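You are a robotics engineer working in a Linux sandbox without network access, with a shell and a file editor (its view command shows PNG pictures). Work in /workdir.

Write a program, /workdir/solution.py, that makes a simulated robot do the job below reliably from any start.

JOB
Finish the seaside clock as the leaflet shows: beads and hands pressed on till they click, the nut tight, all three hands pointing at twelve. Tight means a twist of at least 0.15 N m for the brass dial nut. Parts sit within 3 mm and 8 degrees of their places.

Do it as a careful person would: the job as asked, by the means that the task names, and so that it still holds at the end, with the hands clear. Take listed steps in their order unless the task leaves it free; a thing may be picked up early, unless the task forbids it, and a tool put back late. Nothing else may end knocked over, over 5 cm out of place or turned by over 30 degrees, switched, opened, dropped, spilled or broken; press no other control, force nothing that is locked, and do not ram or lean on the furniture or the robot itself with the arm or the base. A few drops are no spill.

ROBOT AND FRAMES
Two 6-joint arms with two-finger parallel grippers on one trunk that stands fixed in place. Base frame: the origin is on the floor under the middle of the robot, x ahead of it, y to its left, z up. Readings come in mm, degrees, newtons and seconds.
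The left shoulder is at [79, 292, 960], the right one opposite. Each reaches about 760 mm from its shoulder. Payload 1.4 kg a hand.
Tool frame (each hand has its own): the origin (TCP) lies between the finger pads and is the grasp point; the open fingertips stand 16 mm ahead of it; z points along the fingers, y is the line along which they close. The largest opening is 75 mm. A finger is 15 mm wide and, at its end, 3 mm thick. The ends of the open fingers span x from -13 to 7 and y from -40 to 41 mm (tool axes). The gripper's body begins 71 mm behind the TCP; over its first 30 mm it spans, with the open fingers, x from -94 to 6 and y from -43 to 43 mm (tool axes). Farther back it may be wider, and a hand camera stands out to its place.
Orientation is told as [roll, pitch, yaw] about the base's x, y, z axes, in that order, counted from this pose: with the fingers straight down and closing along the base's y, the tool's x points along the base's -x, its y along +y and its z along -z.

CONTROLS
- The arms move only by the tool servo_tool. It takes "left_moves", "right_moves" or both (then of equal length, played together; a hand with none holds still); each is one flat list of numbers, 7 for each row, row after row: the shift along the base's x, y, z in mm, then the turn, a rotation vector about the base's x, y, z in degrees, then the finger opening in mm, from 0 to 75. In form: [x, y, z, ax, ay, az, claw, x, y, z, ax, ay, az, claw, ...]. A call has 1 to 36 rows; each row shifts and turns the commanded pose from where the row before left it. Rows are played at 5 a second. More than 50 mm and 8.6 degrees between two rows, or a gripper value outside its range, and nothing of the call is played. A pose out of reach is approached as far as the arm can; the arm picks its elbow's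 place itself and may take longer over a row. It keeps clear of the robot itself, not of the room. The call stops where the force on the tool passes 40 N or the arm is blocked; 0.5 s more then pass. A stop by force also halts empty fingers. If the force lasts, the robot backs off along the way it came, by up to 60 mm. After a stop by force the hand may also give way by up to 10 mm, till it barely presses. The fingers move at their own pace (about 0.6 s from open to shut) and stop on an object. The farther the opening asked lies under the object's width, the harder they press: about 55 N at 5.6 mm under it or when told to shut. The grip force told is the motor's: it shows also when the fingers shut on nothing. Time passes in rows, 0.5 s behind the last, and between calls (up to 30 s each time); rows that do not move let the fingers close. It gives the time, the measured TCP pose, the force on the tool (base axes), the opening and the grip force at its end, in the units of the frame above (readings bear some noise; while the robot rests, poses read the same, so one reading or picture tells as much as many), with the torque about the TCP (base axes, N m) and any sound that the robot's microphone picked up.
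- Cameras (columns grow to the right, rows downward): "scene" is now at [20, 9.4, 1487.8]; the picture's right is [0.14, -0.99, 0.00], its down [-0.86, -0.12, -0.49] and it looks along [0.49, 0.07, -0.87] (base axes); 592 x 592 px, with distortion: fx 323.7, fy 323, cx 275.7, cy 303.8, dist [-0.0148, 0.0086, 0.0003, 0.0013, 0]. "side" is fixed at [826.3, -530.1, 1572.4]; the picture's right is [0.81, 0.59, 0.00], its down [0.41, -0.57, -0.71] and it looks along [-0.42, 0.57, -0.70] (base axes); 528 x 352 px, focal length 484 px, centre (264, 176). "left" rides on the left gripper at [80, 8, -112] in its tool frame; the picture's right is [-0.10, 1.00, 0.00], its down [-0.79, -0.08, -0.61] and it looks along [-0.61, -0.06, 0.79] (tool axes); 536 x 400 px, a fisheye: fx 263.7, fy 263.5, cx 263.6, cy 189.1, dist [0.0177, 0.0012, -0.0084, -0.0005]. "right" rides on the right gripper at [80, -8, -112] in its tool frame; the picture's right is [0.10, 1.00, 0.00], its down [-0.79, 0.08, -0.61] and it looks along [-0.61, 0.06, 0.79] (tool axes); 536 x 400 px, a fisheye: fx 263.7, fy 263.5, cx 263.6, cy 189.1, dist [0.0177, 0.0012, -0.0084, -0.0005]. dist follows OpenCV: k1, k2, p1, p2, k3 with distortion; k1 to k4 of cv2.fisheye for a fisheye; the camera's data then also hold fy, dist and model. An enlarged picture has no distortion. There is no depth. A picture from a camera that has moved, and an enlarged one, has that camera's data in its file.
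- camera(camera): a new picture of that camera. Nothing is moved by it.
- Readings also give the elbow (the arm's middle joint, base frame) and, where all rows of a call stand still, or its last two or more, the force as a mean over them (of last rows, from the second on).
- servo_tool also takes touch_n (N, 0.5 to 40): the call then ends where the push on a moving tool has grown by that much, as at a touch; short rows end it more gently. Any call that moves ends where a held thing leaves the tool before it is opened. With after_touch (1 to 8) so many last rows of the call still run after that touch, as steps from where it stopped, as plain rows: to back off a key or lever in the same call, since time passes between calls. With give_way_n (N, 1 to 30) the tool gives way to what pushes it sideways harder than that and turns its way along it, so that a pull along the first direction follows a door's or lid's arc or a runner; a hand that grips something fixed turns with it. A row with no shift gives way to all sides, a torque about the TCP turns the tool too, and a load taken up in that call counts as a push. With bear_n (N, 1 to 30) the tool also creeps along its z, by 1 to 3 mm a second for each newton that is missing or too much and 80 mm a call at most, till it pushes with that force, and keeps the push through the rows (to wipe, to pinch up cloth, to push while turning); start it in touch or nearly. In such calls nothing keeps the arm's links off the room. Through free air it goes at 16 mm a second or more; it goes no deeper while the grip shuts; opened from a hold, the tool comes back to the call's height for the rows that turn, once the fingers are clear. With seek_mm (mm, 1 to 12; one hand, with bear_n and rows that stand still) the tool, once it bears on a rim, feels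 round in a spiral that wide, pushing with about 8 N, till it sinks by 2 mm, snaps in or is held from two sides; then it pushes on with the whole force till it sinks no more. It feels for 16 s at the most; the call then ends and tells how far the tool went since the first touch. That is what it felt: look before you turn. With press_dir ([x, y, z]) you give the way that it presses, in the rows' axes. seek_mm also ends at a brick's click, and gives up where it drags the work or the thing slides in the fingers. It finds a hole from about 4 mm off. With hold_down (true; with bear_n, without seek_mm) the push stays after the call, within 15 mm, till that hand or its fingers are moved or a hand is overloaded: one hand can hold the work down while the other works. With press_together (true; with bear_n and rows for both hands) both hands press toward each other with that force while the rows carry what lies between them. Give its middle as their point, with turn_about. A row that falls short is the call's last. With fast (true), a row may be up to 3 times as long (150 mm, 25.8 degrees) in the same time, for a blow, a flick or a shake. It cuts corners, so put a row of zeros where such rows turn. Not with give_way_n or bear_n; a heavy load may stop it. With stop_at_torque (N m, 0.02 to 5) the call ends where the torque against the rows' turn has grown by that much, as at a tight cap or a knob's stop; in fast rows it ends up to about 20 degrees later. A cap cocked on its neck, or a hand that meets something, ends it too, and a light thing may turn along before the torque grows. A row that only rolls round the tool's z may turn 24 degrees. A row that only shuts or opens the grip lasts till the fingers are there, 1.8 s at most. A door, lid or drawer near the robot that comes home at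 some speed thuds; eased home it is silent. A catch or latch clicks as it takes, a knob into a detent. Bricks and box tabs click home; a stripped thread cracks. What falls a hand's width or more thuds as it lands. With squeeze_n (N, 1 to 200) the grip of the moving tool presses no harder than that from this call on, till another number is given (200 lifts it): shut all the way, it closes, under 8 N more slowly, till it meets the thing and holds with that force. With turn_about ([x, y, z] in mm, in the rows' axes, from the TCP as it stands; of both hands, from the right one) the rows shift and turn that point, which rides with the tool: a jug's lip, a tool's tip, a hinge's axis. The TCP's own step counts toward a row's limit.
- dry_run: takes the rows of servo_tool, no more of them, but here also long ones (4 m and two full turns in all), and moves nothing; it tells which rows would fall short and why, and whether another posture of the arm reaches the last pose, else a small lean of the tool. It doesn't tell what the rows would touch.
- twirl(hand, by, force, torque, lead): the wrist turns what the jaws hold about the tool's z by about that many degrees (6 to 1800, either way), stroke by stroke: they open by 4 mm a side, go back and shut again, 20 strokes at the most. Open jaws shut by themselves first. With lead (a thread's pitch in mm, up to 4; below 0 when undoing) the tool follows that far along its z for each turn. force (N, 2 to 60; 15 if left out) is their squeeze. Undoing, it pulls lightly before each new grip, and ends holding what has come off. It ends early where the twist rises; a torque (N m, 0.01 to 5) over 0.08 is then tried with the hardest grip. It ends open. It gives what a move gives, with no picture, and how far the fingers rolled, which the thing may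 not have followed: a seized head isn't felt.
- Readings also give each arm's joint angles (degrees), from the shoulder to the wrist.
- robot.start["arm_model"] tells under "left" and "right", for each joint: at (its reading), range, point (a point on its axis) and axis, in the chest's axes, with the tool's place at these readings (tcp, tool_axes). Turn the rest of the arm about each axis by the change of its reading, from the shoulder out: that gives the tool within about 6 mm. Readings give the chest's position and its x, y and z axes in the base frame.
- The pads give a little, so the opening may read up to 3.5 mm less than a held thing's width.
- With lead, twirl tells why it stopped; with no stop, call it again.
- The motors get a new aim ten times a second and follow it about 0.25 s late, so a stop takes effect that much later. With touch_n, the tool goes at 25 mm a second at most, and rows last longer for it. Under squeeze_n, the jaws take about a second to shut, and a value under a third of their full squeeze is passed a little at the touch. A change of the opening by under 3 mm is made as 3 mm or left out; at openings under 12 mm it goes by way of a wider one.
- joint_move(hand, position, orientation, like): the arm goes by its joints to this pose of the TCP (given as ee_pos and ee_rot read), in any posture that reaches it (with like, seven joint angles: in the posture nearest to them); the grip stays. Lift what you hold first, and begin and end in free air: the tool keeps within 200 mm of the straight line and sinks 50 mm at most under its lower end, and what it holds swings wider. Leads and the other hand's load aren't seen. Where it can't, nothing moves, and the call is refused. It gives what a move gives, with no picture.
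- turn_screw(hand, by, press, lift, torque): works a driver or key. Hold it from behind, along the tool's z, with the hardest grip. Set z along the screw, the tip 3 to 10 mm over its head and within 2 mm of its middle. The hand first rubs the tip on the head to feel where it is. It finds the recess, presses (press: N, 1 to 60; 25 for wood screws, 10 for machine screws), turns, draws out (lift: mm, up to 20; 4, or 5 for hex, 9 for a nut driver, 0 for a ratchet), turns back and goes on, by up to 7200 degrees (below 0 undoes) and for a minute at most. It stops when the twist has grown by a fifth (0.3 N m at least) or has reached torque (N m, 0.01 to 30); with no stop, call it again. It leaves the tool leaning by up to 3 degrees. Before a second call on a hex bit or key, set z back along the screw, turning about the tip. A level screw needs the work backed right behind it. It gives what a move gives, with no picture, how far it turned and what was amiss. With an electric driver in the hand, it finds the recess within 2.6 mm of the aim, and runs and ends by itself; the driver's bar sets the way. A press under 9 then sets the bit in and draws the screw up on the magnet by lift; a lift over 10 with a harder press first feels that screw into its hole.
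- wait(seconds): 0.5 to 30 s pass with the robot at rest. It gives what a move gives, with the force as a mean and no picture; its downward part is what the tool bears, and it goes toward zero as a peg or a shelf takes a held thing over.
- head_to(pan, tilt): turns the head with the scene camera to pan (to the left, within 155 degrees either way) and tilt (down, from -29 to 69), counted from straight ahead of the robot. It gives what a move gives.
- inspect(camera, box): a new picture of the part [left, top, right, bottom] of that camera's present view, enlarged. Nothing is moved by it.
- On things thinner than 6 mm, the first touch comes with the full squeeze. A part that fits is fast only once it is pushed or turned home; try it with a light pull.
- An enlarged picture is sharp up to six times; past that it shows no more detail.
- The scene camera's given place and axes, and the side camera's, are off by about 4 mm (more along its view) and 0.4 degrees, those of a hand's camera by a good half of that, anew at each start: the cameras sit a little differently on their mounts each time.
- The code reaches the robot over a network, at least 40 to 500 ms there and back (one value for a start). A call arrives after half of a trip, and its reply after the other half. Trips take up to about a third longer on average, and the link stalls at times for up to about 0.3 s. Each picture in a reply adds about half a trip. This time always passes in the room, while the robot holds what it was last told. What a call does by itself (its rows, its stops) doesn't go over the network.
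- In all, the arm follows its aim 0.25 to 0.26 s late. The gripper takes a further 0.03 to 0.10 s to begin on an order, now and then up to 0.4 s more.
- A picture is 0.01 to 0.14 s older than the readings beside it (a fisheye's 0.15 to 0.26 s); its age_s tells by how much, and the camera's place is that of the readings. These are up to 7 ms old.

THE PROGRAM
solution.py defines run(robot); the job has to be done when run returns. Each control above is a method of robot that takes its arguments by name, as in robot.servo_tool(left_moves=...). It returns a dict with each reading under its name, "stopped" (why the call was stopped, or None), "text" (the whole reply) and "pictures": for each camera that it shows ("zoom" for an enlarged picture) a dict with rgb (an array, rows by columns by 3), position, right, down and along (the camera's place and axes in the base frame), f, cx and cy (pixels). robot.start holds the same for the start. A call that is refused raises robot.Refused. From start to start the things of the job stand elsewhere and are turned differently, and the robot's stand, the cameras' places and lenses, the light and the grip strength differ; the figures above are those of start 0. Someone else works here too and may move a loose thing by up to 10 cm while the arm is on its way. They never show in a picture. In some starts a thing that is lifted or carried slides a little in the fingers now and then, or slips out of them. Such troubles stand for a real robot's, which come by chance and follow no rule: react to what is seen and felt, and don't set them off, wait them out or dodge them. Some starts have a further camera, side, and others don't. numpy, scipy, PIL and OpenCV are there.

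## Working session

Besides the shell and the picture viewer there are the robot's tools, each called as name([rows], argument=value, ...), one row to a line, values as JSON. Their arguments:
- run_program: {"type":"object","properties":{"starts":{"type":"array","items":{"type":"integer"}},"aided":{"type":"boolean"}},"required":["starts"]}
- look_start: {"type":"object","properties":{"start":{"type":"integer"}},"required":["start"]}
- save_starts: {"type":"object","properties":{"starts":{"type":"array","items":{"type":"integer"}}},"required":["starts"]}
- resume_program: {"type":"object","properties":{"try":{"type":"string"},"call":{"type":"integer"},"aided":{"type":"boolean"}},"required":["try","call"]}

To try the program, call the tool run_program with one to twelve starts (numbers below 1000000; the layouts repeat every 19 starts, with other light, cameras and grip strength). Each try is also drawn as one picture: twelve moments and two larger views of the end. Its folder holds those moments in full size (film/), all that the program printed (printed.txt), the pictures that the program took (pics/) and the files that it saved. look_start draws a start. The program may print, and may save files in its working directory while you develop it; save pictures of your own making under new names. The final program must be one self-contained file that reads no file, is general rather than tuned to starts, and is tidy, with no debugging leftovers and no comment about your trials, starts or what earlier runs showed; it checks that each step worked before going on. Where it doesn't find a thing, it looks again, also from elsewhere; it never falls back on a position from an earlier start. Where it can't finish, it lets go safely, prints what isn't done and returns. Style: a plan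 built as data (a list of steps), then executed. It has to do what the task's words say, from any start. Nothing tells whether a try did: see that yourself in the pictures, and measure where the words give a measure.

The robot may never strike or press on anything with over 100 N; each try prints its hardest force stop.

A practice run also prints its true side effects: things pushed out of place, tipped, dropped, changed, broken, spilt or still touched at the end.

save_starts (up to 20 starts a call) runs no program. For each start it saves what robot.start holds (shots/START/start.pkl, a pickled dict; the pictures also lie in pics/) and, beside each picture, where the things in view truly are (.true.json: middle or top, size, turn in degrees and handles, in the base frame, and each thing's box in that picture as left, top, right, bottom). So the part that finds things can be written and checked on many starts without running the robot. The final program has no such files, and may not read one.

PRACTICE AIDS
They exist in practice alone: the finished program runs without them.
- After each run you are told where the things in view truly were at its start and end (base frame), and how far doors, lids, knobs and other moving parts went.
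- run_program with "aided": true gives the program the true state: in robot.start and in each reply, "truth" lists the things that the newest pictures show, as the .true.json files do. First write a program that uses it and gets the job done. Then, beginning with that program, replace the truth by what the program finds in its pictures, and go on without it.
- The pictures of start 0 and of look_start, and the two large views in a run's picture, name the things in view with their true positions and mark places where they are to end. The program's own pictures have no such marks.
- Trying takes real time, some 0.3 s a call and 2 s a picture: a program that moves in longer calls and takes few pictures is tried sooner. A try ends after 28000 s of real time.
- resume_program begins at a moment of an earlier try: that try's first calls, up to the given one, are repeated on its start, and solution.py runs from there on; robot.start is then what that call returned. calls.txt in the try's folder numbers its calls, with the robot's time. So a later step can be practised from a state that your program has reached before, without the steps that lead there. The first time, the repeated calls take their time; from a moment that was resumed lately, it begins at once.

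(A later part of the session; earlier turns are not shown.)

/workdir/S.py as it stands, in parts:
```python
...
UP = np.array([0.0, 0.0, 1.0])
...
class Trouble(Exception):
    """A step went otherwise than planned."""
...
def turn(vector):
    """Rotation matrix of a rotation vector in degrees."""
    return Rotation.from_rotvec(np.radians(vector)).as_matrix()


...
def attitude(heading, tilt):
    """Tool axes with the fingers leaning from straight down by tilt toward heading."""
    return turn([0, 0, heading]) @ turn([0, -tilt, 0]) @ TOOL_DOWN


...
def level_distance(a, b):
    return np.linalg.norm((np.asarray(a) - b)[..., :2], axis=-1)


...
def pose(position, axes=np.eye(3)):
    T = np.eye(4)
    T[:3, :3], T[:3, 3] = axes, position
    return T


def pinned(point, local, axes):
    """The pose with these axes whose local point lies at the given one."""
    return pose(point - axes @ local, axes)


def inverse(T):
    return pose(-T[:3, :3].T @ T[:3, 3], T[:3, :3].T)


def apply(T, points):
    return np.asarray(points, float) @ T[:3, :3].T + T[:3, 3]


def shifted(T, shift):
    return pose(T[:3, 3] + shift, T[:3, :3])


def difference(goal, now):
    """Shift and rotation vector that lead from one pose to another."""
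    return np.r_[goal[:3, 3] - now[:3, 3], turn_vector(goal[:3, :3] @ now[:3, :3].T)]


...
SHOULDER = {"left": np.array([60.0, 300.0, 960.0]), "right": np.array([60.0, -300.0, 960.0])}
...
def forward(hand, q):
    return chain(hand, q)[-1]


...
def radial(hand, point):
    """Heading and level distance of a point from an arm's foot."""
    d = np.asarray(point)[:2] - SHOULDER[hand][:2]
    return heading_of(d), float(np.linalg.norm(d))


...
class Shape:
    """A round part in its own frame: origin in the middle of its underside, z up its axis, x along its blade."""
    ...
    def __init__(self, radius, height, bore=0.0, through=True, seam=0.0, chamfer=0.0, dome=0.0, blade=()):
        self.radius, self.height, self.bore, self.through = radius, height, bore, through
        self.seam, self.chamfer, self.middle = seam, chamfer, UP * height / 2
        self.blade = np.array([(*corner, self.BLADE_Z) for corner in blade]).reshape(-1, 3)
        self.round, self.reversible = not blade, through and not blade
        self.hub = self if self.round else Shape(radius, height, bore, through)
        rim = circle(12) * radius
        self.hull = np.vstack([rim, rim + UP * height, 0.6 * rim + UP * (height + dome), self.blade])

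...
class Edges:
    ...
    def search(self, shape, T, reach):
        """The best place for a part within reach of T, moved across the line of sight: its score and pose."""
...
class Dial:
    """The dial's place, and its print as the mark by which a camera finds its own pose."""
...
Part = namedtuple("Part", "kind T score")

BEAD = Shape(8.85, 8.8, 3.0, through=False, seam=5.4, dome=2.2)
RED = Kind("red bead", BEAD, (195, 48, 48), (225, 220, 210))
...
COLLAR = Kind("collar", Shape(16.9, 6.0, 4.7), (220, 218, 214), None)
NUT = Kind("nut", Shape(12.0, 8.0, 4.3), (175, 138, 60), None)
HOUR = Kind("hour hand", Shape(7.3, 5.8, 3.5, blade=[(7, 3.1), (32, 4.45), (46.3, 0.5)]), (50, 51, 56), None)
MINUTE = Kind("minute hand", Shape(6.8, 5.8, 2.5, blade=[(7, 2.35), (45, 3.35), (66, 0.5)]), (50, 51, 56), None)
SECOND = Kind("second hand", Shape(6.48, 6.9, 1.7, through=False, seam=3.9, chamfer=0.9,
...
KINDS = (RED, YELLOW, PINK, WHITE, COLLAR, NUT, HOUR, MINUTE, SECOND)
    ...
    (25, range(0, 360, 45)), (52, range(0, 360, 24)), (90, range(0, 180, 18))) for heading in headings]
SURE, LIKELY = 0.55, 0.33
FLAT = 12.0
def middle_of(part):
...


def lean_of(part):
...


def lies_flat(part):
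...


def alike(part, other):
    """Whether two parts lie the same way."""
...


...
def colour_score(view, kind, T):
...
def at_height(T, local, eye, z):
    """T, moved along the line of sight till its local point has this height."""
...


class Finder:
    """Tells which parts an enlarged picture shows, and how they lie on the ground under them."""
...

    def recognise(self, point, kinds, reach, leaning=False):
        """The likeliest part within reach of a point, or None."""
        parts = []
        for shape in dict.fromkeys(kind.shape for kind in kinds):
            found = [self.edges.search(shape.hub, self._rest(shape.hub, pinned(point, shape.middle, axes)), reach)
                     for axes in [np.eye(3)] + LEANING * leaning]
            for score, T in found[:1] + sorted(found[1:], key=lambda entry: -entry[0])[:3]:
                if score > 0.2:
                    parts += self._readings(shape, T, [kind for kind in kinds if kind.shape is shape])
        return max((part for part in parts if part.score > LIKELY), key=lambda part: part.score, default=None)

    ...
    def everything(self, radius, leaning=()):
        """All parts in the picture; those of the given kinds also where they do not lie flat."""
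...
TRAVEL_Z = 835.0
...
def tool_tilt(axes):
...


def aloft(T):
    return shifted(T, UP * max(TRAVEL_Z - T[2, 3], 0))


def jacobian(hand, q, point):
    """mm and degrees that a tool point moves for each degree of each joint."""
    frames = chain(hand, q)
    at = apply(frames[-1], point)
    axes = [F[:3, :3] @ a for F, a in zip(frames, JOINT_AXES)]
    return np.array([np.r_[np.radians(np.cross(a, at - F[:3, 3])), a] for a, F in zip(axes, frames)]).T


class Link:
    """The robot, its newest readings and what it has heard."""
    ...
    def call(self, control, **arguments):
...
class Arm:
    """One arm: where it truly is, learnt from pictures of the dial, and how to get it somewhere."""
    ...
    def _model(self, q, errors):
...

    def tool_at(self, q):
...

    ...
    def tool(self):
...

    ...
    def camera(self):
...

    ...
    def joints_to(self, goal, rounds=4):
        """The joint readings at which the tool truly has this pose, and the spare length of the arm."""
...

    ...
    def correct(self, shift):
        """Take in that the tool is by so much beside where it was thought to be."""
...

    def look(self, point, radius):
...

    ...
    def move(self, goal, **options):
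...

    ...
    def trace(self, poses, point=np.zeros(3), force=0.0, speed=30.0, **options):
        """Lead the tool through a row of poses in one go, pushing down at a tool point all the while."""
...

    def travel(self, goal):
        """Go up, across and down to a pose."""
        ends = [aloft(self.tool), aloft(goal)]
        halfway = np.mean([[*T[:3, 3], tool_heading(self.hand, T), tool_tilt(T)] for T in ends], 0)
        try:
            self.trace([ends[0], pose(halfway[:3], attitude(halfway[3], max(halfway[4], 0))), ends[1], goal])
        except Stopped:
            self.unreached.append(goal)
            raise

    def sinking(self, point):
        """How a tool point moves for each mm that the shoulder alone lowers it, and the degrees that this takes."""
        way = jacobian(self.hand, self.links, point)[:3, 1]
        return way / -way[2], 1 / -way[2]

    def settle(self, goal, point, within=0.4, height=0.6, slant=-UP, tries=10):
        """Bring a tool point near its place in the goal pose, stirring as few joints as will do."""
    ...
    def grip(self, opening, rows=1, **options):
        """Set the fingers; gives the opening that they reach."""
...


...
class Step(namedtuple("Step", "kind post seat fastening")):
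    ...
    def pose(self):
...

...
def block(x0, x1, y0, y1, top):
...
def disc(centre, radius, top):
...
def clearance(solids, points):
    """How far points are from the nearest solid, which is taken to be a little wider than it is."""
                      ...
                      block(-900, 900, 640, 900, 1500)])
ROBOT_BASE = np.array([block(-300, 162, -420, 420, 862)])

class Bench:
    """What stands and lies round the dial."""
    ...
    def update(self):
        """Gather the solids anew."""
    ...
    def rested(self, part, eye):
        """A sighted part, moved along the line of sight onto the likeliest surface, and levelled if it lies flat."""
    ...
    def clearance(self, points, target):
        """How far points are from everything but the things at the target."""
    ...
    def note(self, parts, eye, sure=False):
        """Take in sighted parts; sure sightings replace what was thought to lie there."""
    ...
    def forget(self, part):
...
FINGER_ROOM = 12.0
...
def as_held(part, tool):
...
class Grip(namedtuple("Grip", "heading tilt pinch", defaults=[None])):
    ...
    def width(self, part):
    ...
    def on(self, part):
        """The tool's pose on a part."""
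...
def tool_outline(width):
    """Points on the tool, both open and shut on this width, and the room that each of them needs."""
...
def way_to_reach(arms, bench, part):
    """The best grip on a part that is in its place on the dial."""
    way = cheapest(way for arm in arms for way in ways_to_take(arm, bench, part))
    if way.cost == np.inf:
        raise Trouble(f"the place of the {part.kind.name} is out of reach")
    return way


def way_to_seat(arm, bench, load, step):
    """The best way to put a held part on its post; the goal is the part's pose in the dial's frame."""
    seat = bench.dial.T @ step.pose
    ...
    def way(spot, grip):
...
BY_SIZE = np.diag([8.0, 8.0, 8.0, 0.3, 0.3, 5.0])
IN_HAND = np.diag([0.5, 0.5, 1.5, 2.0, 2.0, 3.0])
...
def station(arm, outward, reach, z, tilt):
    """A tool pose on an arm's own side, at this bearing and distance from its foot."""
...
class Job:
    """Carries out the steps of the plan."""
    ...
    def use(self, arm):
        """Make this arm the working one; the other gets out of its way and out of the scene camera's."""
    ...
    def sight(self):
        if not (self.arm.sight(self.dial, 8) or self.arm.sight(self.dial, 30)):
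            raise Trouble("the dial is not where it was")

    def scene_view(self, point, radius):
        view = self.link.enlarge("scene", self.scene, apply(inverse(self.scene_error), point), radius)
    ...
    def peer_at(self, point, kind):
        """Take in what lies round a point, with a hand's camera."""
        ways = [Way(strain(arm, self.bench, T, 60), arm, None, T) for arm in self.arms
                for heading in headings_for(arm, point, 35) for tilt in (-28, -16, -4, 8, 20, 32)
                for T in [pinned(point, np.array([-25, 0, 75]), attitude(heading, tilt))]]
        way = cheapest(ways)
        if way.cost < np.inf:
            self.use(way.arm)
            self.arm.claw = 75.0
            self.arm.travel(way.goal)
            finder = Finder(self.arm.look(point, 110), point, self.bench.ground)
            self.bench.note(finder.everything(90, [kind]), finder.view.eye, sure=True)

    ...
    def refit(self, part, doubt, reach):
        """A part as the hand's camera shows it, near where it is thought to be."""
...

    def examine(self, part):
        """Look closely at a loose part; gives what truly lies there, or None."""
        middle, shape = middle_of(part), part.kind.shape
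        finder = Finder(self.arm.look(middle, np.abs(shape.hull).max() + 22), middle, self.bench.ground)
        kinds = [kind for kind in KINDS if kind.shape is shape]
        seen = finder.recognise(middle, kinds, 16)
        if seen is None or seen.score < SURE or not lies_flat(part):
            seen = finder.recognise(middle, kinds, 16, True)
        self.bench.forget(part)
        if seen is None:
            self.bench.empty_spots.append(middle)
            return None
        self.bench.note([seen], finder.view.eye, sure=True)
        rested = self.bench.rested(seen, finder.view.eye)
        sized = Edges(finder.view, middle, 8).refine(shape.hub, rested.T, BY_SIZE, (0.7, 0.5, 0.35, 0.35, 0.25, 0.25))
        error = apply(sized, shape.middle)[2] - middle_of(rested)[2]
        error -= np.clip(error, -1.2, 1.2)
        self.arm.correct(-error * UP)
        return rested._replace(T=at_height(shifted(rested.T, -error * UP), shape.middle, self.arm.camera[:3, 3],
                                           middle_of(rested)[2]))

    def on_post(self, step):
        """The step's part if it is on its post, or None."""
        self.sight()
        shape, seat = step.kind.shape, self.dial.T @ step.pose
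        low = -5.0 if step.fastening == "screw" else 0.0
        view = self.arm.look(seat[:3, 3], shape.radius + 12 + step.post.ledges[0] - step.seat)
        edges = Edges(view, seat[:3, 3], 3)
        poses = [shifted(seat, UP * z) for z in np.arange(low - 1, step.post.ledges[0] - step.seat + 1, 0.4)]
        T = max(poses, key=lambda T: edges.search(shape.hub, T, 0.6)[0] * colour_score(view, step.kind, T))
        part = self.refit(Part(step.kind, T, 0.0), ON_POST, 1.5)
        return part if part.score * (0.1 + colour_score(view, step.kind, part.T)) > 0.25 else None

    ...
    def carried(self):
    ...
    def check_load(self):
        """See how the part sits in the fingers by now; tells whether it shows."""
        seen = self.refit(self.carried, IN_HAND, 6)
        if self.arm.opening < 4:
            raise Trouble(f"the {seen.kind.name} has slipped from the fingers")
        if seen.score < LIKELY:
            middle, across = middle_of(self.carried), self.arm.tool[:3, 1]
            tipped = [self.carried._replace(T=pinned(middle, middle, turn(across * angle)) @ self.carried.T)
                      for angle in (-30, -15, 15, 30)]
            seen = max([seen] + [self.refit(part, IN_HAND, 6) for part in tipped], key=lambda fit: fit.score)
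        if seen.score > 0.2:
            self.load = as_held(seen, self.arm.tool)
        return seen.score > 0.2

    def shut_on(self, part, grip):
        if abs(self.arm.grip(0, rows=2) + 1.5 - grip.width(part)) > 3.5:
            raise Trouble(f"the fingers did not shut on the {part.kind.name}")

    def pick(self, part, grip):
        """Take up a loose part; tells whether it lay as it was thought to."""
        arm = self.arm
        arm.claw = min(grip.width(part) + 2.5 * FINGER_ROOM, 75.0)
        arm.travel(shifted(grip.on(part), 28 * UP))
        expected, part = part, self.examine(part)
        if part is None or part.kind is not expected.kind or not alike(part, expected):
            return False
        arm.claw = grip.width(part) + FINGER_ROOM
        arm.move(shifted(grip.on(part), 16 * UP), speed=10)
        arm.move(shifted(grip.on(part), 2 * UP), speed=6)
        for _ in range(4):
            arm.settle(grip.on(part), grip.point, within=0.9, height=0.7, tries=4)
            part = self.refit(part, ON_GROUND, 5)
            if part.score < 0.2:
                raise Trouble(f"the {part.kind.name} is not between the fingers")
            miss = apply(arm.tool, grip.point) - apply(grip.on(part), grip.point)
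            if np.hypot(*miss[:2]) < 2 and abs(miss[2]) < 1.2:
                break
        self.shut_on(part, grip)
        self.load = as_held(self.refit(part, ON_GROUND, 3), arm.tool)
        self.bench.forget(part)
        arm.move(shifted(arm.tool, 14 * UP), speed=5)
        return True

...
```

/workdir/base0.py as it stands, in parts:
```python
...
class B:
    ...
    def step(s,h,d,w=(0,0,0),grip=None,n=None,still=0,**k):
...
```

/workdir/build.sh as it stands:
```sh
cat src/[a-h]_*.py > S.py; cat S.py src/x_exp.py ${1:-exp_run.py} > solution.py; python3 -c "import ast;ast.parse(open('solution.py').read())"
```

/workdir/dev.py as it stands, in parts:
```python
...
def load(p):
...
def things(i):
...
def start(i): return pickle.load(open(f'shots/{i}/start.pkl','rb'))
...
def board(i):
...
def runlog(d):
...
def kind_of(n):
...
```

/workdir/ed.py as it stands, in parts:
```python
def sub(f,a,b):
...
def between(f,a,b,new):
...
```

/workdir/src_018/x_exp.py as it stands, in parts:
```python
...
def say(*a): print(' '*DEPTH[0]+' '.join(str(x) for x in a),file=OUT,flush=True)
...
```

```bash
cd /workdir && cat > t13.py <<'E'
from dev import *
from S import *
np.set_printoptions(suppress=True,precision=1,linewidth=250)
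class R: pass
r=R(); r.start=start(0)
sc=np.array([.7]*3+[.15]*3)
for d,hand,sh,X in pickle.load(open('armdata.pkl','rb')):
    a=Arm(Link(r),hand); n=5 if len(X)<6 or X[5][1][2,3]>845 or tool_tilt(X[5][1])>-12 else 6
    if len(X)<=n: continue
    Y=X[n:] if not ('45' in d and hand=='left') else X[n:n+1]
    out=[]
    for SP,loss in ((Arm.SPREAD,'soft_l1'),(np.array([1,1,1,3,3,3]+[30,30,10]+[2]*3+[.3]*3+[.5]),'soft_l1'),(np.array([1,.7,1,3,3,3]+[30,30,4]+[2]*3+[.3]*3+[.3]),'linear'),(np.array([1,.7,1,3,3,3]+[30,30,30]+[1]*3+[.3]*3+[.3]),'linear')):
        f=lambda e:np.concatenate([difference(T,a._model(q,e))/sc for q,T in X[:n]]+[e/SP])
        s=least_squares(f,np.zeros(16),loss=loss,x_scale=SP)
        res=np.array([difference(T,a._model(q,s.x)) for q,T in Y]); out.append(np.sqrt((res[:,:3]**2).mean(0)))
        if '45' in d and hand=='left': print(s.x,(s.fun[:-16].reshape(-1,6)*sc)[:,:3].ravel())
    print(d,hand,n,len(Y),*out)
E
python3 t13.py; sed -n 1,16p runs/019_start45/log.txt | cut -c1-100
```

```text
018_start0 left 6 4 [0.5 0.7 0.3] [0.5 0.8 0.4] [0.5 0.8 0.3] [0.4 0.6 0.4]
018_start5 left 5 3 [1.8 1.2 0.6] [1.7 1.2 0.6] [1.7 1.1 1. ] [1.5 1.3 0.9]
018_start5 right 5 4 [1.6 1.5 1. ] [1.6 1.4 1. ] [1.6 1.4 1. ] [1.6 1.4 1. ]
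019_start38 left 6 15 [1.2 0.8 0.3] [0.8 0.9 0.5] [1.1 1.  0.4] [0.9 1.  0.5]
019_start38 right 5 2 [0.6 1.  1. ] [0.5 1.  1. ] [0.5 1.  1.1] [0.4 1.1 1.1]
019_start42 left 5 2 [0.4 0.8 0.7] [0.3 0.8 0.8] [0.4 0.8 0.9] [0.3 0.9 0.9]
019_start42 right 5 6 [0.9 0.5 0.6] [0.9 0.5 0.6] [0.9 0.6 0.7] [1.  0.5 0.7]
[ 0.1  1.2 -0.3  6.2  0.3  0.3 20.3 -3.  -1.  -2.   1.5  1.  -0.4 -0.1 -0.   0.1] [-0.4  0.5 -0.3 -1.2 -0.4 -2.2  2.   0.3 -0.2 -0.1  0.   2.3  0.4 -0.5  0.5]
[ 0.1  0.9 -0.3  6.5  0.3  0.3 21.5 -2.8 -2.7 -2.   1.1  0.8 -0.4 -0.1 -0.   0.2] [-0.4  0.5 -0.4 -1.4 -0.5 -2.   1.7  0.3 -0.2 -0.   0.1  2.3  0.4 -0.4  0.8]
[ 0.   0.7 -0.1  6.4  0.3  0.4 22.9 -2.3 -2.4 -1.9  0.4  1.  -0.4 -0.1 -0.   0.1] [-0.6  0.6 -0.9 -1.4 -0.8 -1.8  1.4  0.5 -0.5  0.1  0.1  2.1  0.6 -0.5  1. ]
[ 0.1  0.6 -0.1  6.5  0.3  0.3 23.4 -3.5 -3.6 -1.2  0.3  0.3 -0.4 -0.1 -0.   0.2] [-0.6  0.6 -1.  -1.3 -0.7 -1.6  1.5  0.8 -0.6 -0.  -0.1  2.1  0.5 -0.5  1.1]
019_start45 left 5 1 [5.5 3.3 2.2] [5.4 3.3 2.2] [5.7 3.6 3. ] [5.8 3.4 2.7]
019_start45 right 6 16 [0.5 1.1 0.5] [0.5 1.1 0.5] [0.5 1.  0.6] [0.5 0.8 0.6]
019_start46 left 6 10 [0.6 0.5 0.4] [0.7 0.6 0.4] [0.6 0.6 0.7] [0.6 0.3 0.7]
019_start46 right 5 9 [0.4 0.6 1. ] [0.4 0.6 1. ] [0.4 0.7 1.1] [0.4 0.7 1.1]
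 sight 6 True [  4.9  17.5 -10.5   5.6   4.4   0.5] 
 sight 7 True [ 2.2 -1.1 -2.8  0.3  0.8 -0.4] 
 sight 8 True [ 2.7  1.5  1.4 -0.  -0.1  0.5] 
 sight 9 True [ 1.2 -2.1  3.1 -0.3 -0.   0.1] 
 sight 10 True [ 1.2 -0.8  0.9 -0.2 -0.2  0.4] 
 sight 11 False [0. 0. 0. 0. 0. 0.] 
errors left [ 0.1  1.2 -0.3  6.2  0.3  0.3 20.3 -3.  -1.  -2.   1.5  1.  -0.4 -0.1 -0.   0.1] dial [
 sight 12 True [-1.2 -1.8  1.5  0.  -1.3 -1.8] 
 sight 13 True [ 0.5 -2.4  2.6  0.3 -0.3 -0. ] 
 sight 14 True [ 0.6 -0.4 -0.1  0.2  0.1 -0.1] 
 sight 15 True [ 1.3 -0.5  0.7  0.1 -0.5 -0. ] 
 sight 16 True [-0.2  1.  -0.1  0.  -0.2 -0.1] 
 sight 17 True [ 1.   0.9 -1.4 -0.  -0.7 -0. ] 
errors right [ 0.2  0.1 -0.2 -1.6 -0.4 -1.8 -8.2 -6.3 -0.9 -1.4 -0.7 -2.1  0.5  0.2  0.   0.1] dial 
===== the red bead on the pin at 12  call 43 t 61.2
 note c0.94 r0.80 y0.76 y0.75 n0.74 w0.71 w0.68 y0.67 w0.66 p0.65 s0.64 p0.63 p0.62 p0.60 h0.58 w0.5
```

```bash
cd /workdir && cat > exp2.py <<'E'

def run(robot):
    j=Job(robot); a=j.arms[1]; first=True
    a.move(station(a,10,280,930,10))
    for y in (-300,-220,-100):
      for z in (765,835,900):
        out=[]
        for hd in (0,60):
          for tilt in (-36,-18,0,20):
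            cur=forward(a.hand,a.q+a.lead); rows=[]; xs=list(range(330,120,-7))
            for x in xs:
                T=pose([x,y,z],attitude(radial(a.hand,[x,y])[0]+hd*(1 if y<-250 else -1),tilt)); rows+=[*difference(T,cur),40]; cur=T
            r=robot.dry_run(right_moves=[float(v) for v in rows])
            if first or (y,z,hd,tilt)==(-300,765,0,20): print({k:v for k,v in r.items() if k!='pictures'}); first=False
            say(y,z,hd,tilt,repr(r['text'][:400]))
    r=robot.dry_run(right_moves=[1,0,0,0,0,0,40]); print(r)
E
sh build.sh exp2.py
```

```text
(no output)
```

run_program(starts=[0])

```text
start 0: the program ran to its end; ended at 22 s after 74 calls; force stops 0; side effects: none; picture: runs/020_start0/film.png
truly, at the start (base frame, mm): white dial collar middle [273.0, 404.0, 761.0], turned -82.0 degrees; red flower bead middle [407.0, -160.0, 757.0], turned -82.0 degrees; pink flower bead middle [355.0, -27.0, 757.0], turned -65.0 degrees; white flower bead middle [456.0, -44.0, 757.0], turned -82.0 degrees; yellow flower bead middle [302.0, -253.0, 746.0], turned 39.0 degrees; white flower bead middle [392.0, -53.0, 757.0], turned -82.0 degrees; pink flower bead middle [505.0, -87.0, 757.0], turned -175.0 degrees; yellow flower bead middle [522.0, -8.0, 757.0], turned 152.0 degrees; pink flower bead middle [385.0, -119.0, 757.0], turned 171.0 degrees; white flower bead middle [319.0, -129.0, 757.0], turned -80.0 degrees; yellow flower bead middle [286.0, -76.0, 757.0], turned 147.0 degrees; white flower bead middle [451.0, -212.0, 746.0], turned 70.0 degrees; pink flower bead middle [385.0, 0.0, 757.0], turned -82.0 degrees; brass dial nut middle [257.0, 253.0, 755.0], turned 163.0 degrees; hour hand middle [382.0, 444.0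, 762.0], turned -82.0 degrees; minute hand middle [402.0, 381.0, 762.0], turned -82.0 degrees
truly, at the end (base frame, mm): white dial collar middle [273.0, 404.0, 761.0], turned -82.0 degrees; red flower bead middle [407.0, -160.0, 757.0], turned -82.0 degrees; pink flower bead middle [355.0, -27.0, 757.0], turned -65.0 degrees; white flower bead middle [456.0, -44.0, 757.0], turned -82.0 degrees; yellow flower bead middle [302.0, -253.0, 746.0], turned 39.0 degrees; white flower bead middle [392.0, -53.0, 757.0], turned -82.0 degrees; pink flower bead middle [505.0, -87.0, 757.0], turned -175.0 degrees; yellow flower bead middle [522.0, -8.0, 757.0], turned 152.0 degrees; pink flower bead middle [385.0, -119.0, 757.0], turned 171.0 degrees; white flower bead middle [319.0, -129.0, 757.0], turned -80.0 degrees; yellow flower bead middle [286.0, -76.0, 757.0], turned 147.0 degrees; white flower bead middle [451.0, -212.0, 746.0], turned 70.0 degrees; pink flower bead middle [385.0, 0.0, 757.0], turned -82.0 degrees; brass dial nut middle [257.0, 253.0, 755.0], turned 163.0 degrees; hour hand middle [382.0, 444.0, 762.0], turned -82.0 degrees; minute hand middle [402.0, 381.0, 762.0], turned -82.0 degrees
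{'stopped': None, 'text': "right hand would fall short: row 28, 29, 30 (row 28: the arm would meet the robot's body; short by 8.0 mm and 0.0 degrees; no clear posture reaches the last pose from here; it does with the tool turned by [0.0, 30.0, 0.0] degrees about the base axes)", 'right hand would fall short': "row 28, 29, 30 (row 28: the arm would meet the robot's body; short by 8.0 mm and 0.0 degrees; no clear posture reaches the last pose from here; it does with the tool turned by [0.0, 30.0, 0.0] degrees about the base axes)"}
{'stopped': None, 'text': "right hand would fall short: row 6, 7, 8, 9, 10, 11, 12, 13, 14, 15, 16, 17, 18, 19, 20, 21, 22, 23, 24, 25, 26, 27, 28, 29, 30 (row 6: the arm would meet the robot's body; short by 6.0 mm and 0.0 degrees; no clear posture reaches the last pose from here)", 'right hand would fall short': "row 6, 7, 8, 9, 10, 11, 12, 13, 14, 15, 16, 17, 18, 19, 20, 21, 22, 23, 24, 25, 26, 27, 28, 29, 30 (row 6: the arm would meet the robot's body; short by 6.0 mm and 0.0 degrees; no clear posture reaches the last pose from here)"}
{'stopped': None, 'text': 'every row is in reach', 'every row is in reach': '', 'pictures': {}}
```

```bash
cd /workdir && cat > t14.py <<'E'
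from S import *
import re,collections
out=collections.defaultdict(list); xs=list(range(330,120,-7))
pts,needs=tool_outline(28)
for l in open('runs/020_start0/log.txt'):
    y,z,hd,t=map(int,l.split()[:4]); m=re.search(r'\(row (\d+): ([^;]*)',l)
    mine=0
    for x in xs:
        T=pose([x,y,z],attitude(radial('right',[x,y])[0]+hd*(1 if y<-250 else -1),t))
        if (clearance(ROBOT_BASE,apply(T,pts))/needs).min()<1: mine=x; break
    out[y,z].append('%4s%s/%-3d'%(xs[int(m[1])-1] if m else '-','' if not m or 'body' in m[2] else m[2][:12],mine))
print('hd0: -36 -18 0 20 | hd60')
for k,v in out.items(): print(k,*v)
E
python3 t14.py
```

```text
hd0: -36 -18 0 20 | hd60
(-300, 765)  141/176  155/169  197/260  295/302  197/218  204/225  218/239  225/253
(-300, 835)  169/176  183/169  225/169  239/176  197/190  197/190  204/197  211/204
(-300, 900)  330joint 4 at i/0    162/0    204/0    253/0    141/0    155/0    176/0    190/0  
(-220, 765)  176/183  183/190  197/253  288/295  162/183  176/190  190/246  274/274
(-220, 835)  190/183  190/183  204/190  225/197  190/183  183/183  183/183  197/197
(-220, 900)  330joint 4 at i/0    127/0    183/0    239/0      -/0      -/0    141/0    162/0  
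(-100, 765)  330joint 4 at i/204  204/218  211/232  253/274  148/176  155/169  162/260  288/295
(-100, 835)  330joint 4 at i/190  197/190  204/197  204/204  169/176  169/169  162/169  176/183
(-100, 900)  330joint 4 at i/0      -/0      -/0      -/0      -/0      -/0      -/0      -/0  
```

```bash
cd /workdir && cat > reg.py <<'E'
"""survey + examine regression"""
from dev import *
from S import *
import re,sys,time
from multiprocessing import Pool
def bench_of(e):
    d=Dial.__new__(Dial); d.T=e['dial']; b=Bench(d); b.frame=e['frame']; b.update(); return b
def ps(p): return 'None' if p is None else '%s%.2f%s'%(p.kind.name[0],p.score,'' if lean_of(p)<10 else '/%d'%lean_of(p))
def survey(d):
    L=runlog(d); T=[e for e in L if e['tag']=='tile'][:10]
    if not T or 'frame' not in T[0]: return d+' no tiles'
    b=bench_of(T[0]); lay=int(d.split('start')[1])%19; t0=time.process_time()
    b.note([p for e in T for p in Finder(e['v'],e['P'],b.ground).everything(125,LEAN)],T[0]['v'].eye)
    c,a=board(lay); M=pose([*c,0],turn([0,0,a]))@inverse(b.frame); left=list(b.loose); miss=[]; sc=[]
    for t in things(lay):
        k=[k for k in KINDS[:6] if k.name.split()[0] in t['name'].split() and ('bead' in k.name)==('bead' in t['name'])]
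        if not k: continue
        m=[i for i,p in enumerate(left) if level_distance(apply(M,middle_of(p)),np.array(t['centre']))<12 and p.kind is k[0] and abs(lean_of(p)-t['tilt'])<25]
        if m: sc.append(left.pop(m[0]).score)
        else: miss.append('%s/%d'%(k[0].name,t['tilt']))
    return '%s L%d %.0fs min %.2f miss %s other %s'%(d,lay,time.process_time()-t0,min(sc),miss,[ps(p) for p in left])
def exam(d):
    L=runlog(d); out=[]
    for l in open(f'runs/{d}/log.txt'):
        m=re.match(r' *examine (\d+) ',l)
        if not m: continue
        e=L[int(m[1])]
        if 'frame' not in e: continue
        j=Job.__new__(Job); j.bench=bench_of(e); p=Part(kind_of(e['kind']),e['T0'],0)
        s=j.identify(p,e['v']); was=None if l.strip().endswith('None') else Part(p.kind,e['T'],0)
        same=s is not None and was is not None and s.kind is was.kind and alike(s,was)
        out.append(ps(s) if same else '[%s:%s was %s]'%(m[1],ps(s),ps(was)))
    return d+' '+' '.join(out)
LEAN=KINDS if 'lean' in sys.argv[1] else ()
if __name__=='__main__':
    ds=[os.path.basename(x) for a in sys.argv[2:] for x in sorted(glob.glob('runs/'+a+'*'))]
    cv2.setNumThreads(0)
    for r in Pool(2).imap(exam if sys.argv[1]=='exam' else survey,ds): print(r,flush=True)
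E
python3 - <<'E'
from ed import *
sub('c_edges.py','Shape(radius, height, bore, through)\n','Shape(radius, height, bore, through, seam, chamfer)\n')
f='d_parts.py'
sub(f,'Shape(8.85,','Shape(8.89,'); sub(f,'Shape(12.0, 8.0','Shape(12.03, 8.0'); sub(f,'Shape(7.3, 5.8','Shape(7.33, 5.8'); sub(f,'Shape(6.8, 5.8','Shape(6.87, 5.8')
f='h_job.py'
between(f,'    def examine(','    def on_post(','''    def gauge(self, part, trust):
        """A loose part, seen anew; its apparent size also tells how high the hand truly is."""
        seen = self.refit(part, BY_SIZE, 5)
        if seen.score < SHOWS:
            raise Trouble(f"the {part.kind.name} is not where it was")
        shift = trust * np.clip(middle_of(part) - middle_of(seen), -8, 8) * UP
        self.arm.correct(shift)
        return seen._replace(T=at_height(shifted(seen.T, shift), part.kind.shape.middle, self.arm.camera[:3, 3],
                                         middle_of(part)[2]))

    def identify(self, part, view):
        """What a close picture shows at the place of a part, or None."""
        finder, middle = Finder(view, middle_of(part), self.bench.ground), middle_of(part)
        kinds = [kind for kind in KINDS if kind.shape is part.kind.shape]
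        seen = finder.recognise(middle, kinds, 16, least=SHOWS)
        if seen is None or seen.score < SURE or not lies_flat(part):
            seen = finder.recognise(middle, kinds, 16, True, least=SHOWS)
        return seen

    def examine(self, part):
        """Look closely at a loose part; gives what truly lies there, or None."""
        view = self.arm.look(middle_of(part), np.abs(part.kind.shape.hull).max() + 22)
        seen = self.identify(part, view)
        self.bench.forget(part)
        if seen is None:
            self.bench.empty_spots.append(middle_of(part))
            return None
        self.bench.note([seen], view.eye, sure=True)
        return self.bench.rested(seen, view.eye)

''')
sub(f,'''        return part if part.score * (0.1 + colour_score(view, step.kind, part.T)) > 0.25 else None''','''        return part if part.score > SHOWS else None''')
sub(f,'''[0] * colour_score(view, step.kind, T))''','''[0] * (0.5 + colour_score(view, step.kind, T)))''')
between(f,'        if seen.score < LIKELY:','    def shut_on','''        if seen.score < SHOWS + 0.05:
            middle, across = middle_of(self.carried), self.arm.tool[:3, 1]
            tipped = [self.carried._replace(T=pinned(middle, middle, turn(across * angle)) @ self.carried.T)
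                      for angle in (-30, -15, 15, 30)]
            best = max((self.refit(part, IN_HAND, 6) for part in tipped), key=lambda fit: fit.score)
            seen = best if best.score > seen.score + 0.15 else seen
        if seen.score > SHOWS:
            self.load = as_held(seen, self.arm.tool)
        return seen.score > SHOWS

''')
between(f,'        arm.travel(shifted(grip.on(part), 28 * UP))','        self.shut_on(part, grip)\n        self.load','''        if not arm.can_travel(shifted(grip.on(part), 28 * UP), grip.on(part)):
            return False
        arm.travel(shifted(grip.on(part), 28 * UP))
        found = self.examine(part)
        if found is None or found.kind is not part.kind or not alike(found, part):
            return False
        part = self.gauge(found, 0.9)
        arm.claw = grip.width(part) + FINGER_ROOM
        arm.move(shifted(grip.on(part), 16 * UP), speed=10)
        arm.move(shifted(grip.on(part), 2 * UP), speed=6)
        for _ in range(4):
            arm.settle(grip.on(part), grip.point, within=0.9, height=0.7, tries=4)
            part = self.gauge(part, 0.7)
            miss = apply(arm.tool, grip.point) - apply(grip.on(part), grip.point)
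            if np.hypot(*miss[:2]) < 2 and abs(miss[2]) < 1.2:
                break
''')
sub(f,'''        self.bench.forget(part)
        arm.move(shifted(arm.tool, 14''','''        self.bench.forget(found)
        arm.move(shifted(arm.tool, 14''')
sub(f,'''            raise Trouble("the dial is not where it was")
''','''            raise Trouble("the dial is not where it was")
        self.bench.update()
''')
sub(f,'''        if way.cost < np.inf:
            self.use(way.arm)
            self.arm.claw = 75.0
            self.arm.travel(way.goal)
''','''        if way.cost == np.inf:
            return
        self.use(way.arm)
        self.arm.claw = 75.0
        if self.arm.can_travel(way.goal):
            self.arm.travel(way.goal)
''')
f='d_parts.py'
sub(f,'SURE, LIKELY = 0.55, 0.33','SURE, LIKELY, SHOWS = 0.55, 0.33, 0.22')
sub(f,'reach, leaning=False):','reach, leaning=False, least=LIKELY):')
sub(f,'part.score > LIKELY), key','part.score > least), key')
f='e_arm.py'
between(f,'def aloft(','def jacobian','''def aloft(T):
    """A tool pose, raised to the height of travel; near the robot's base also moved away from that."""
    return shifted(T, (UP + [np.interp(T[0, 3], [230, 290], [0.6, 0]), 0, 0]) * max(TRAVEL_Z - T[2, 3], 0))


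''')
between(f,'    def travel(','    def sinking','''    def _route(self, *goals):
        """Poses that lead up, across and down through the goals and that the robot says it can follow, or None."""
        ends = [aloft(self.tool), aloft(goals[0])]
        across = [aloft(self.tool_at(q)) for q in np.linspace(*(self.joints_to(T)[0] for T in ends), 4)[1:-1]]
        for detour in (np.zeros(3), [30, 0, 10], [60, 0, 50]):
            route = [ends[0], *(shifted(T, detour) for T in across), ends[1], *goals]
            aims = [forward(self.hand, q) for q in [self.q + self.lead] + [self.joints_to(T)[0] for T in route]]
            rows = [float(x) for a, b in zip(aims, aims[1:]) for x in (*difference(b, a), self.claw)]
            if "fall short" not in self.link.call("dry_run", **{f"{self.hand}_moves": rows})["text"]:
                return route
        self.unreached.append(goals[-1])
        return None

    def can_travel(self, *goals):
        return self._route(*goals) is not None

    def travel(self, goal):
        route = self._route(goal)
        if route is None:
            raise Trouble(f"the {self.hand} arm finds no way")
        try:
            self.trace(route)
        except Stopped:
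            self.unreached.append(goal)
            raise

''')
sub('f_bench.py','ROBOT_BASE = np.array([block(-300, 162, -420, 420, 862)])','ROBOT_BASE = np.array([block(-300, 164, -420, 420, 862)] + [disc(foot, 58, 1020) for foot in SHOULDER.values()])')
E
sh build.sh; python3 lint.py; time python3 reg.py survey 015 018 019;  time python3 reg.py exam 018 019
```

```text
unused local search h
unused local search w
unused local spot_dial count
once run
long 705 123
long 1273 122
long 1506 125
015_start0 L0 4s min 0.60 miss [] other ['s0.62', 'm0.60', 'h0.57']
015_start1 L1 4s min 0.66 miss [] other ['s0.65', 'h0.64', 'm0.59']
015_start3 L3 3s min 0.53 miss ['pink bead/180', 'yellow bead/88', 'nut/53'] other ['h0.65', 's0.64', 'm0.62', 'w0.60/179']
015_start5 L5 4s min 0.49 miss [] other ['s0.57', 'h0.46', 'm0.45']
018_start0 L0 4s min 0.60 miss [] other ['s0.64', 'm0.61', 'h0.61']
018_start5 L5 4s min 0.50 miss [] other ['s0.58', 'h0.45', 'm0.44']
019_start38 L0 4s min 0.59 miss [] other ['s0.59', 'm0.59', 'h0.57']
019_start42 L4 4s min 0.56 miss [] other ['s0.53', 'm0.50', 'h0.48']
019_start45 L7 3s min 0.59 miss [] other ['s0.63', 'h0.57', 'm0.53']
019_start46 L8 4s min 0.54 miss [] other ['s0.61', 'h0.58', 'm0.57']
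018_start0 c0.96 n0.49
018_start5 c0.62 n0.58 h0.44 m0.38 s0.46
019_start38 r0.62 y0.75 y0.68 y0.59 p0.46 p0.49 p0.56 p0.44 w0.54 w0.51 w0.52 w0.49/179 w0.66/88 w0.45/62 w0.88 w0.45 c0.96 n0.55 n0.57 h0.52 m0.46 s0.54 [437:None was None]
019_start42 r0.47 y0.81 y0.83 y0.60 [131:None was None] p0.65 p0.68 p0.69 [193:p0.28 was None] [221:p0.28 was None]
019_start45 r0.61 y0.83 y0.79 y0.57 p0.76 p0.80 p0.70 p0.70 w0.80 w0.78 w0.72 w0.60 c0.73 n0.79 n0.64 n0.66 h0.64 m0.55 [404:s0.53/42 was s0.00] s0.59 s0.53 [444:s0.52 was s0.00/46] [445:None was None] [446:None was None] s0.47 s0.64/30 s0.50/49 s0.78 s0.58/37 s0.47/55 s0.75 s0.57/174 s0.43 s0.60 s0.61 s0.59 s0.60/44 s0.51/51 s0.79 s0.56 s0.53 s0.54
019_start46 r0.51 y0.81 y0.63 y0.68/178 [105:y0.62/92 was y0.00/87] y0.64/88 y0.48 y0.66 p0.40 p0.78 p0.79 p0.40 w0.79 w0.84 w0.58 w0.69 w0.82 w0.37 c0.96 n0.55 h0.55 m0.45 s0.50/34 [400:s0.44/53 was s0.00] s0.53/34 s0.46 s0.51 s0.45/40 [432:s0.43/43 was s0.00/179] [433:None was None]
real	0m21.047s
user	0m38.869s
sys	0m1.281s

real	0m13.473s
user	0m23.136s
sys	0m0.903s
```

```bash
cd /workdir && cat build.sh && wc -l src/*.py && cat exp_run.py exp_hands.py src/x_exp.py
```

```text
cat src/[a-h]_*.py > S.py; cat S.py src/x_exp.py ${1:-exp_run.py} > solution.py; python3 -c "import ast;ast.parse(open('solution.py').read())"
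  162 src/a_geom.py
   58 src/b_view.py
  154 src/c_edges.py
  185 src/d_dial.py
  149 src/d_parts.py
  337 src/e_arm.py
  134 src/f_bench.py
  188 src/g_plan.py
  490 src/h_job.py
   57 src/x_exp.py
 1914 total

def _logged(name):
    f=getattr(Job,name)
    def g(j,*a):
        J[0]=j
        if name=='carry_out': j.step=a[0]; say('=====',a[0],'AGAIN' if a[1] else '','call',NC[0],'t',j.link.readings['time_s'])
        try: return f(j,*a)
        except Trouble as e:
            say('TROUBLE',name,str(e)[:150],'| call',NC[0],'pic',len(LOG)-1,'|',' '.join(x.name for x in traceback.extract_tb(e.__traceback__) if x.name!='g')); raise
    setattr(Job,name,g)
for n in ('prepare','carry_out','recover'): _logged(n)
def _off(r,b,j,p):
    if not p.kind.shape.round:
        LOG[-1].update(kind=p.kind.name,T=pose(p.T[:3,3],turn([0,0,j.dial.heading+r])),T0=p.T,dial=j.dial.T); say('off_twelve',len(LOG)-1,'%.1f'%r)
hook(Job,'off_twelve',_off)
hook(Job,'stroke',lambda r,b,*a:say('twist',r) if r else 0)
_run=run
def run(robot):
  try: _run(robot)
  except Exception: say(traceback.format_exc()); print('CRASH',traceback.format_exc()[-200:])
  finally: say('END call',NC[0],'cpu %.0f'%time.process_time()); dump()
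PLAN[:]=[PLAN[12],PLAN[13]]+PLAN[14:]

# ---- dev logging
import pickle,time,traceback,json
np.set_printoptions(suppress=True,linewidth=220,precision=1)
LOG=[];OUT=open('log.txt','w');J=[None];NC=[0];DEPTH=[0]
def say(*a): print(' '*DEPTH[0]+' '.join(str(x) for x in a),file=OUT,flush=True)
def keep(tag,v,**k):
    LOG.append(dict(tag=tag,n=NC[0],view=dict(v.__dict__,rgb=cv2.imencode('.jpg',np.ascontiguousarray(v.rgb),[1,93,cv2.IMWRITE_JPEG_SAMPLING_FACTOR,cv2.IMWRITE_JPEG_SAMPLING_FACTOR_444])[1]),**k))
def dump():
    for k in range(0,len(LOG),250): pickle.dump(LOG[k:k+250],open('log%d.pkl'%(k//250),'wb'))
def ps(p):
    if p is None: return 'None'
    return '%s s%.2f lean%.0f hd%.0f %s'%(p.kind.name,p.score,lean_of(p),heading_of(p.T[:3,2] if p.kind.shape.round else p.T[:3,0]),p.T[:3,3])
def hook(cls,name,after=None,before=None):
    f=getattr(cls,name) if cls else globals()[name]
    def g(*a,**k):
        b=before(*a,**k) if before else None
        DEPTH[0]+=1
        try: r=f(*a,**k)
        finally: DEPTH[0]-=1
        if after: after(r,b,*a,**k)
        return r
    if cls: setattr(cls,name,g)
    else: globals()[name]=g
def _call(r,b,link,c,**k):
    NC[0]+=1
    if r.get('heard'): say('HEARD',r['heard'])
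    if r.get('stopped'): say('STOPPED',r['stopped'])
hook(Link,'call',_call)
hook(Arm,'look',lambda r,b,a,*x:keep('look',r,tool=a.tool,hand=a.hand))
hook(Job,'scene_view',lambda r,b,j,p,rad:keep('tile',r,P=p,frame=j.bench.frame,dial=j.dial.T))
hook(Arm,'sight',lambda r,b,a,d,*x,**k:say('sight',len(LOG)-1,r,difference(a.tool,b[0]),'' if d.T is b[1] else 'DIAL MOVED %s'%difference(d.T,b[1])),lambda a,d,*x,**k:(a.tool,d.T))
hook(Arm,'settle',lambda r,b,a,g,p,**k:say('settle',r,NC[0]-b,apply(a.tool,p)-apply(g,p)),lambda *a,**k:NC[0])
def _refit(r,b,j,p,doubt,reach):
    for e in LOG[b:]: e.update(kind=r.kind.name,T=r.T,T0=p.T)
    say('refit',b,'%.2f'%r.score,difference(r.T,p.T),'tool',(inverse(j.arm.tool)@r.T)[:3,3],'w',j.arm.opening)
hook(Job,'refit',_refit,lambda *a:len(LOG))
def _exam(r,b,j,p):
    LOG[-1].update(kind=(r or p).kind.name,T=(r or p).T,T0=p.T,frame=j.bench.frame,dial=j.dial.T); say('examine',len(LOG)-1,ps(p),'->',ps(r))
hook(Job,'examine',_exam)
def _press(r,b,a,p,F,**k):
    j=J[0]; say('press',F,apply(inverse(j.dial.T),apply(a.tool,p))-j.step.post.foot,a.link.readings.get(a.hand+'_mean force'))
hook(Arm,'press',_press)
hook(Job,'on_post',lambda r,b,j,s:say('on_post',None if r is None else difference(inverse(j.dial.T)@r.T,s.pose)))
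hook(Job,'find',lambda r,b,j,s:say('find',ps(r)))
hook(Bench,'note',lambda r,b,be,parts,eye,sure=False:say('note',' '.join('%s%.2f%s'%(p.kind.name[0],p.score,'' if lean_of(p)<10 else '/%d'%lean_of(p)) for p in be.loose)) if len(parts)!=1 else 0)
hook(None,'way_to_fetch',lambda r,b,*a:say('way',r[0].arm.hand,'cost %.1f'%r[0].cost,'hd %.0f tilt %d pinch %s'%tuple(r[0].grip),'direct' if r[0].goal is not None else 'RELAY to '+r[1].hand,'%.1fs'%(time.process_time()-b)),lambda *a:time.process_time())
for n in ('put_down','thread','click','screw','recover','peer_at'):
    if hasattr(Job,n): hook(Job,n,None,lambda j,*a,n=n:say(n.upper(),'call',NC[0]))
def state(j,k):
    st=dict(k=k,arms=[{x:y for x,y in a.__dict__.items() if x!='link'} for a in j.arms],arm=j.arms.index(j.arm) if j.arm else None,dial=j.dial.T,scene=j.scene,err=j.scene_error,frame=j.bench.frame,
      loose=[(KINDS.index(p.kind),p.T,p.score) for p in j.bench.loose],fitted=[(KINDS.index(p.kind),p.T,p.score) for p in j.bench.fitted])
    pickle.dump(st,open('state%d.pkl'%NC[0],'wb'))
hook(Arm,'correct',lambda r,b,a,sh:say('correct',sh[2].round(1)) if sh[2] else 0)
hook(Job,'calibrate',lambda r,b,j:say('errors',j.arm.hand,j.arm.errors,'dial',j.dial.centre))
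SIGHTS=[]
hook(Arm,'learn',lambda r,b,a,T:(SIGHTS.append((a.hand,a.links.copy(),T,a.lead.copy())),pickle.dump(SIGHTS,open('sights.pkl','wb'))))
```

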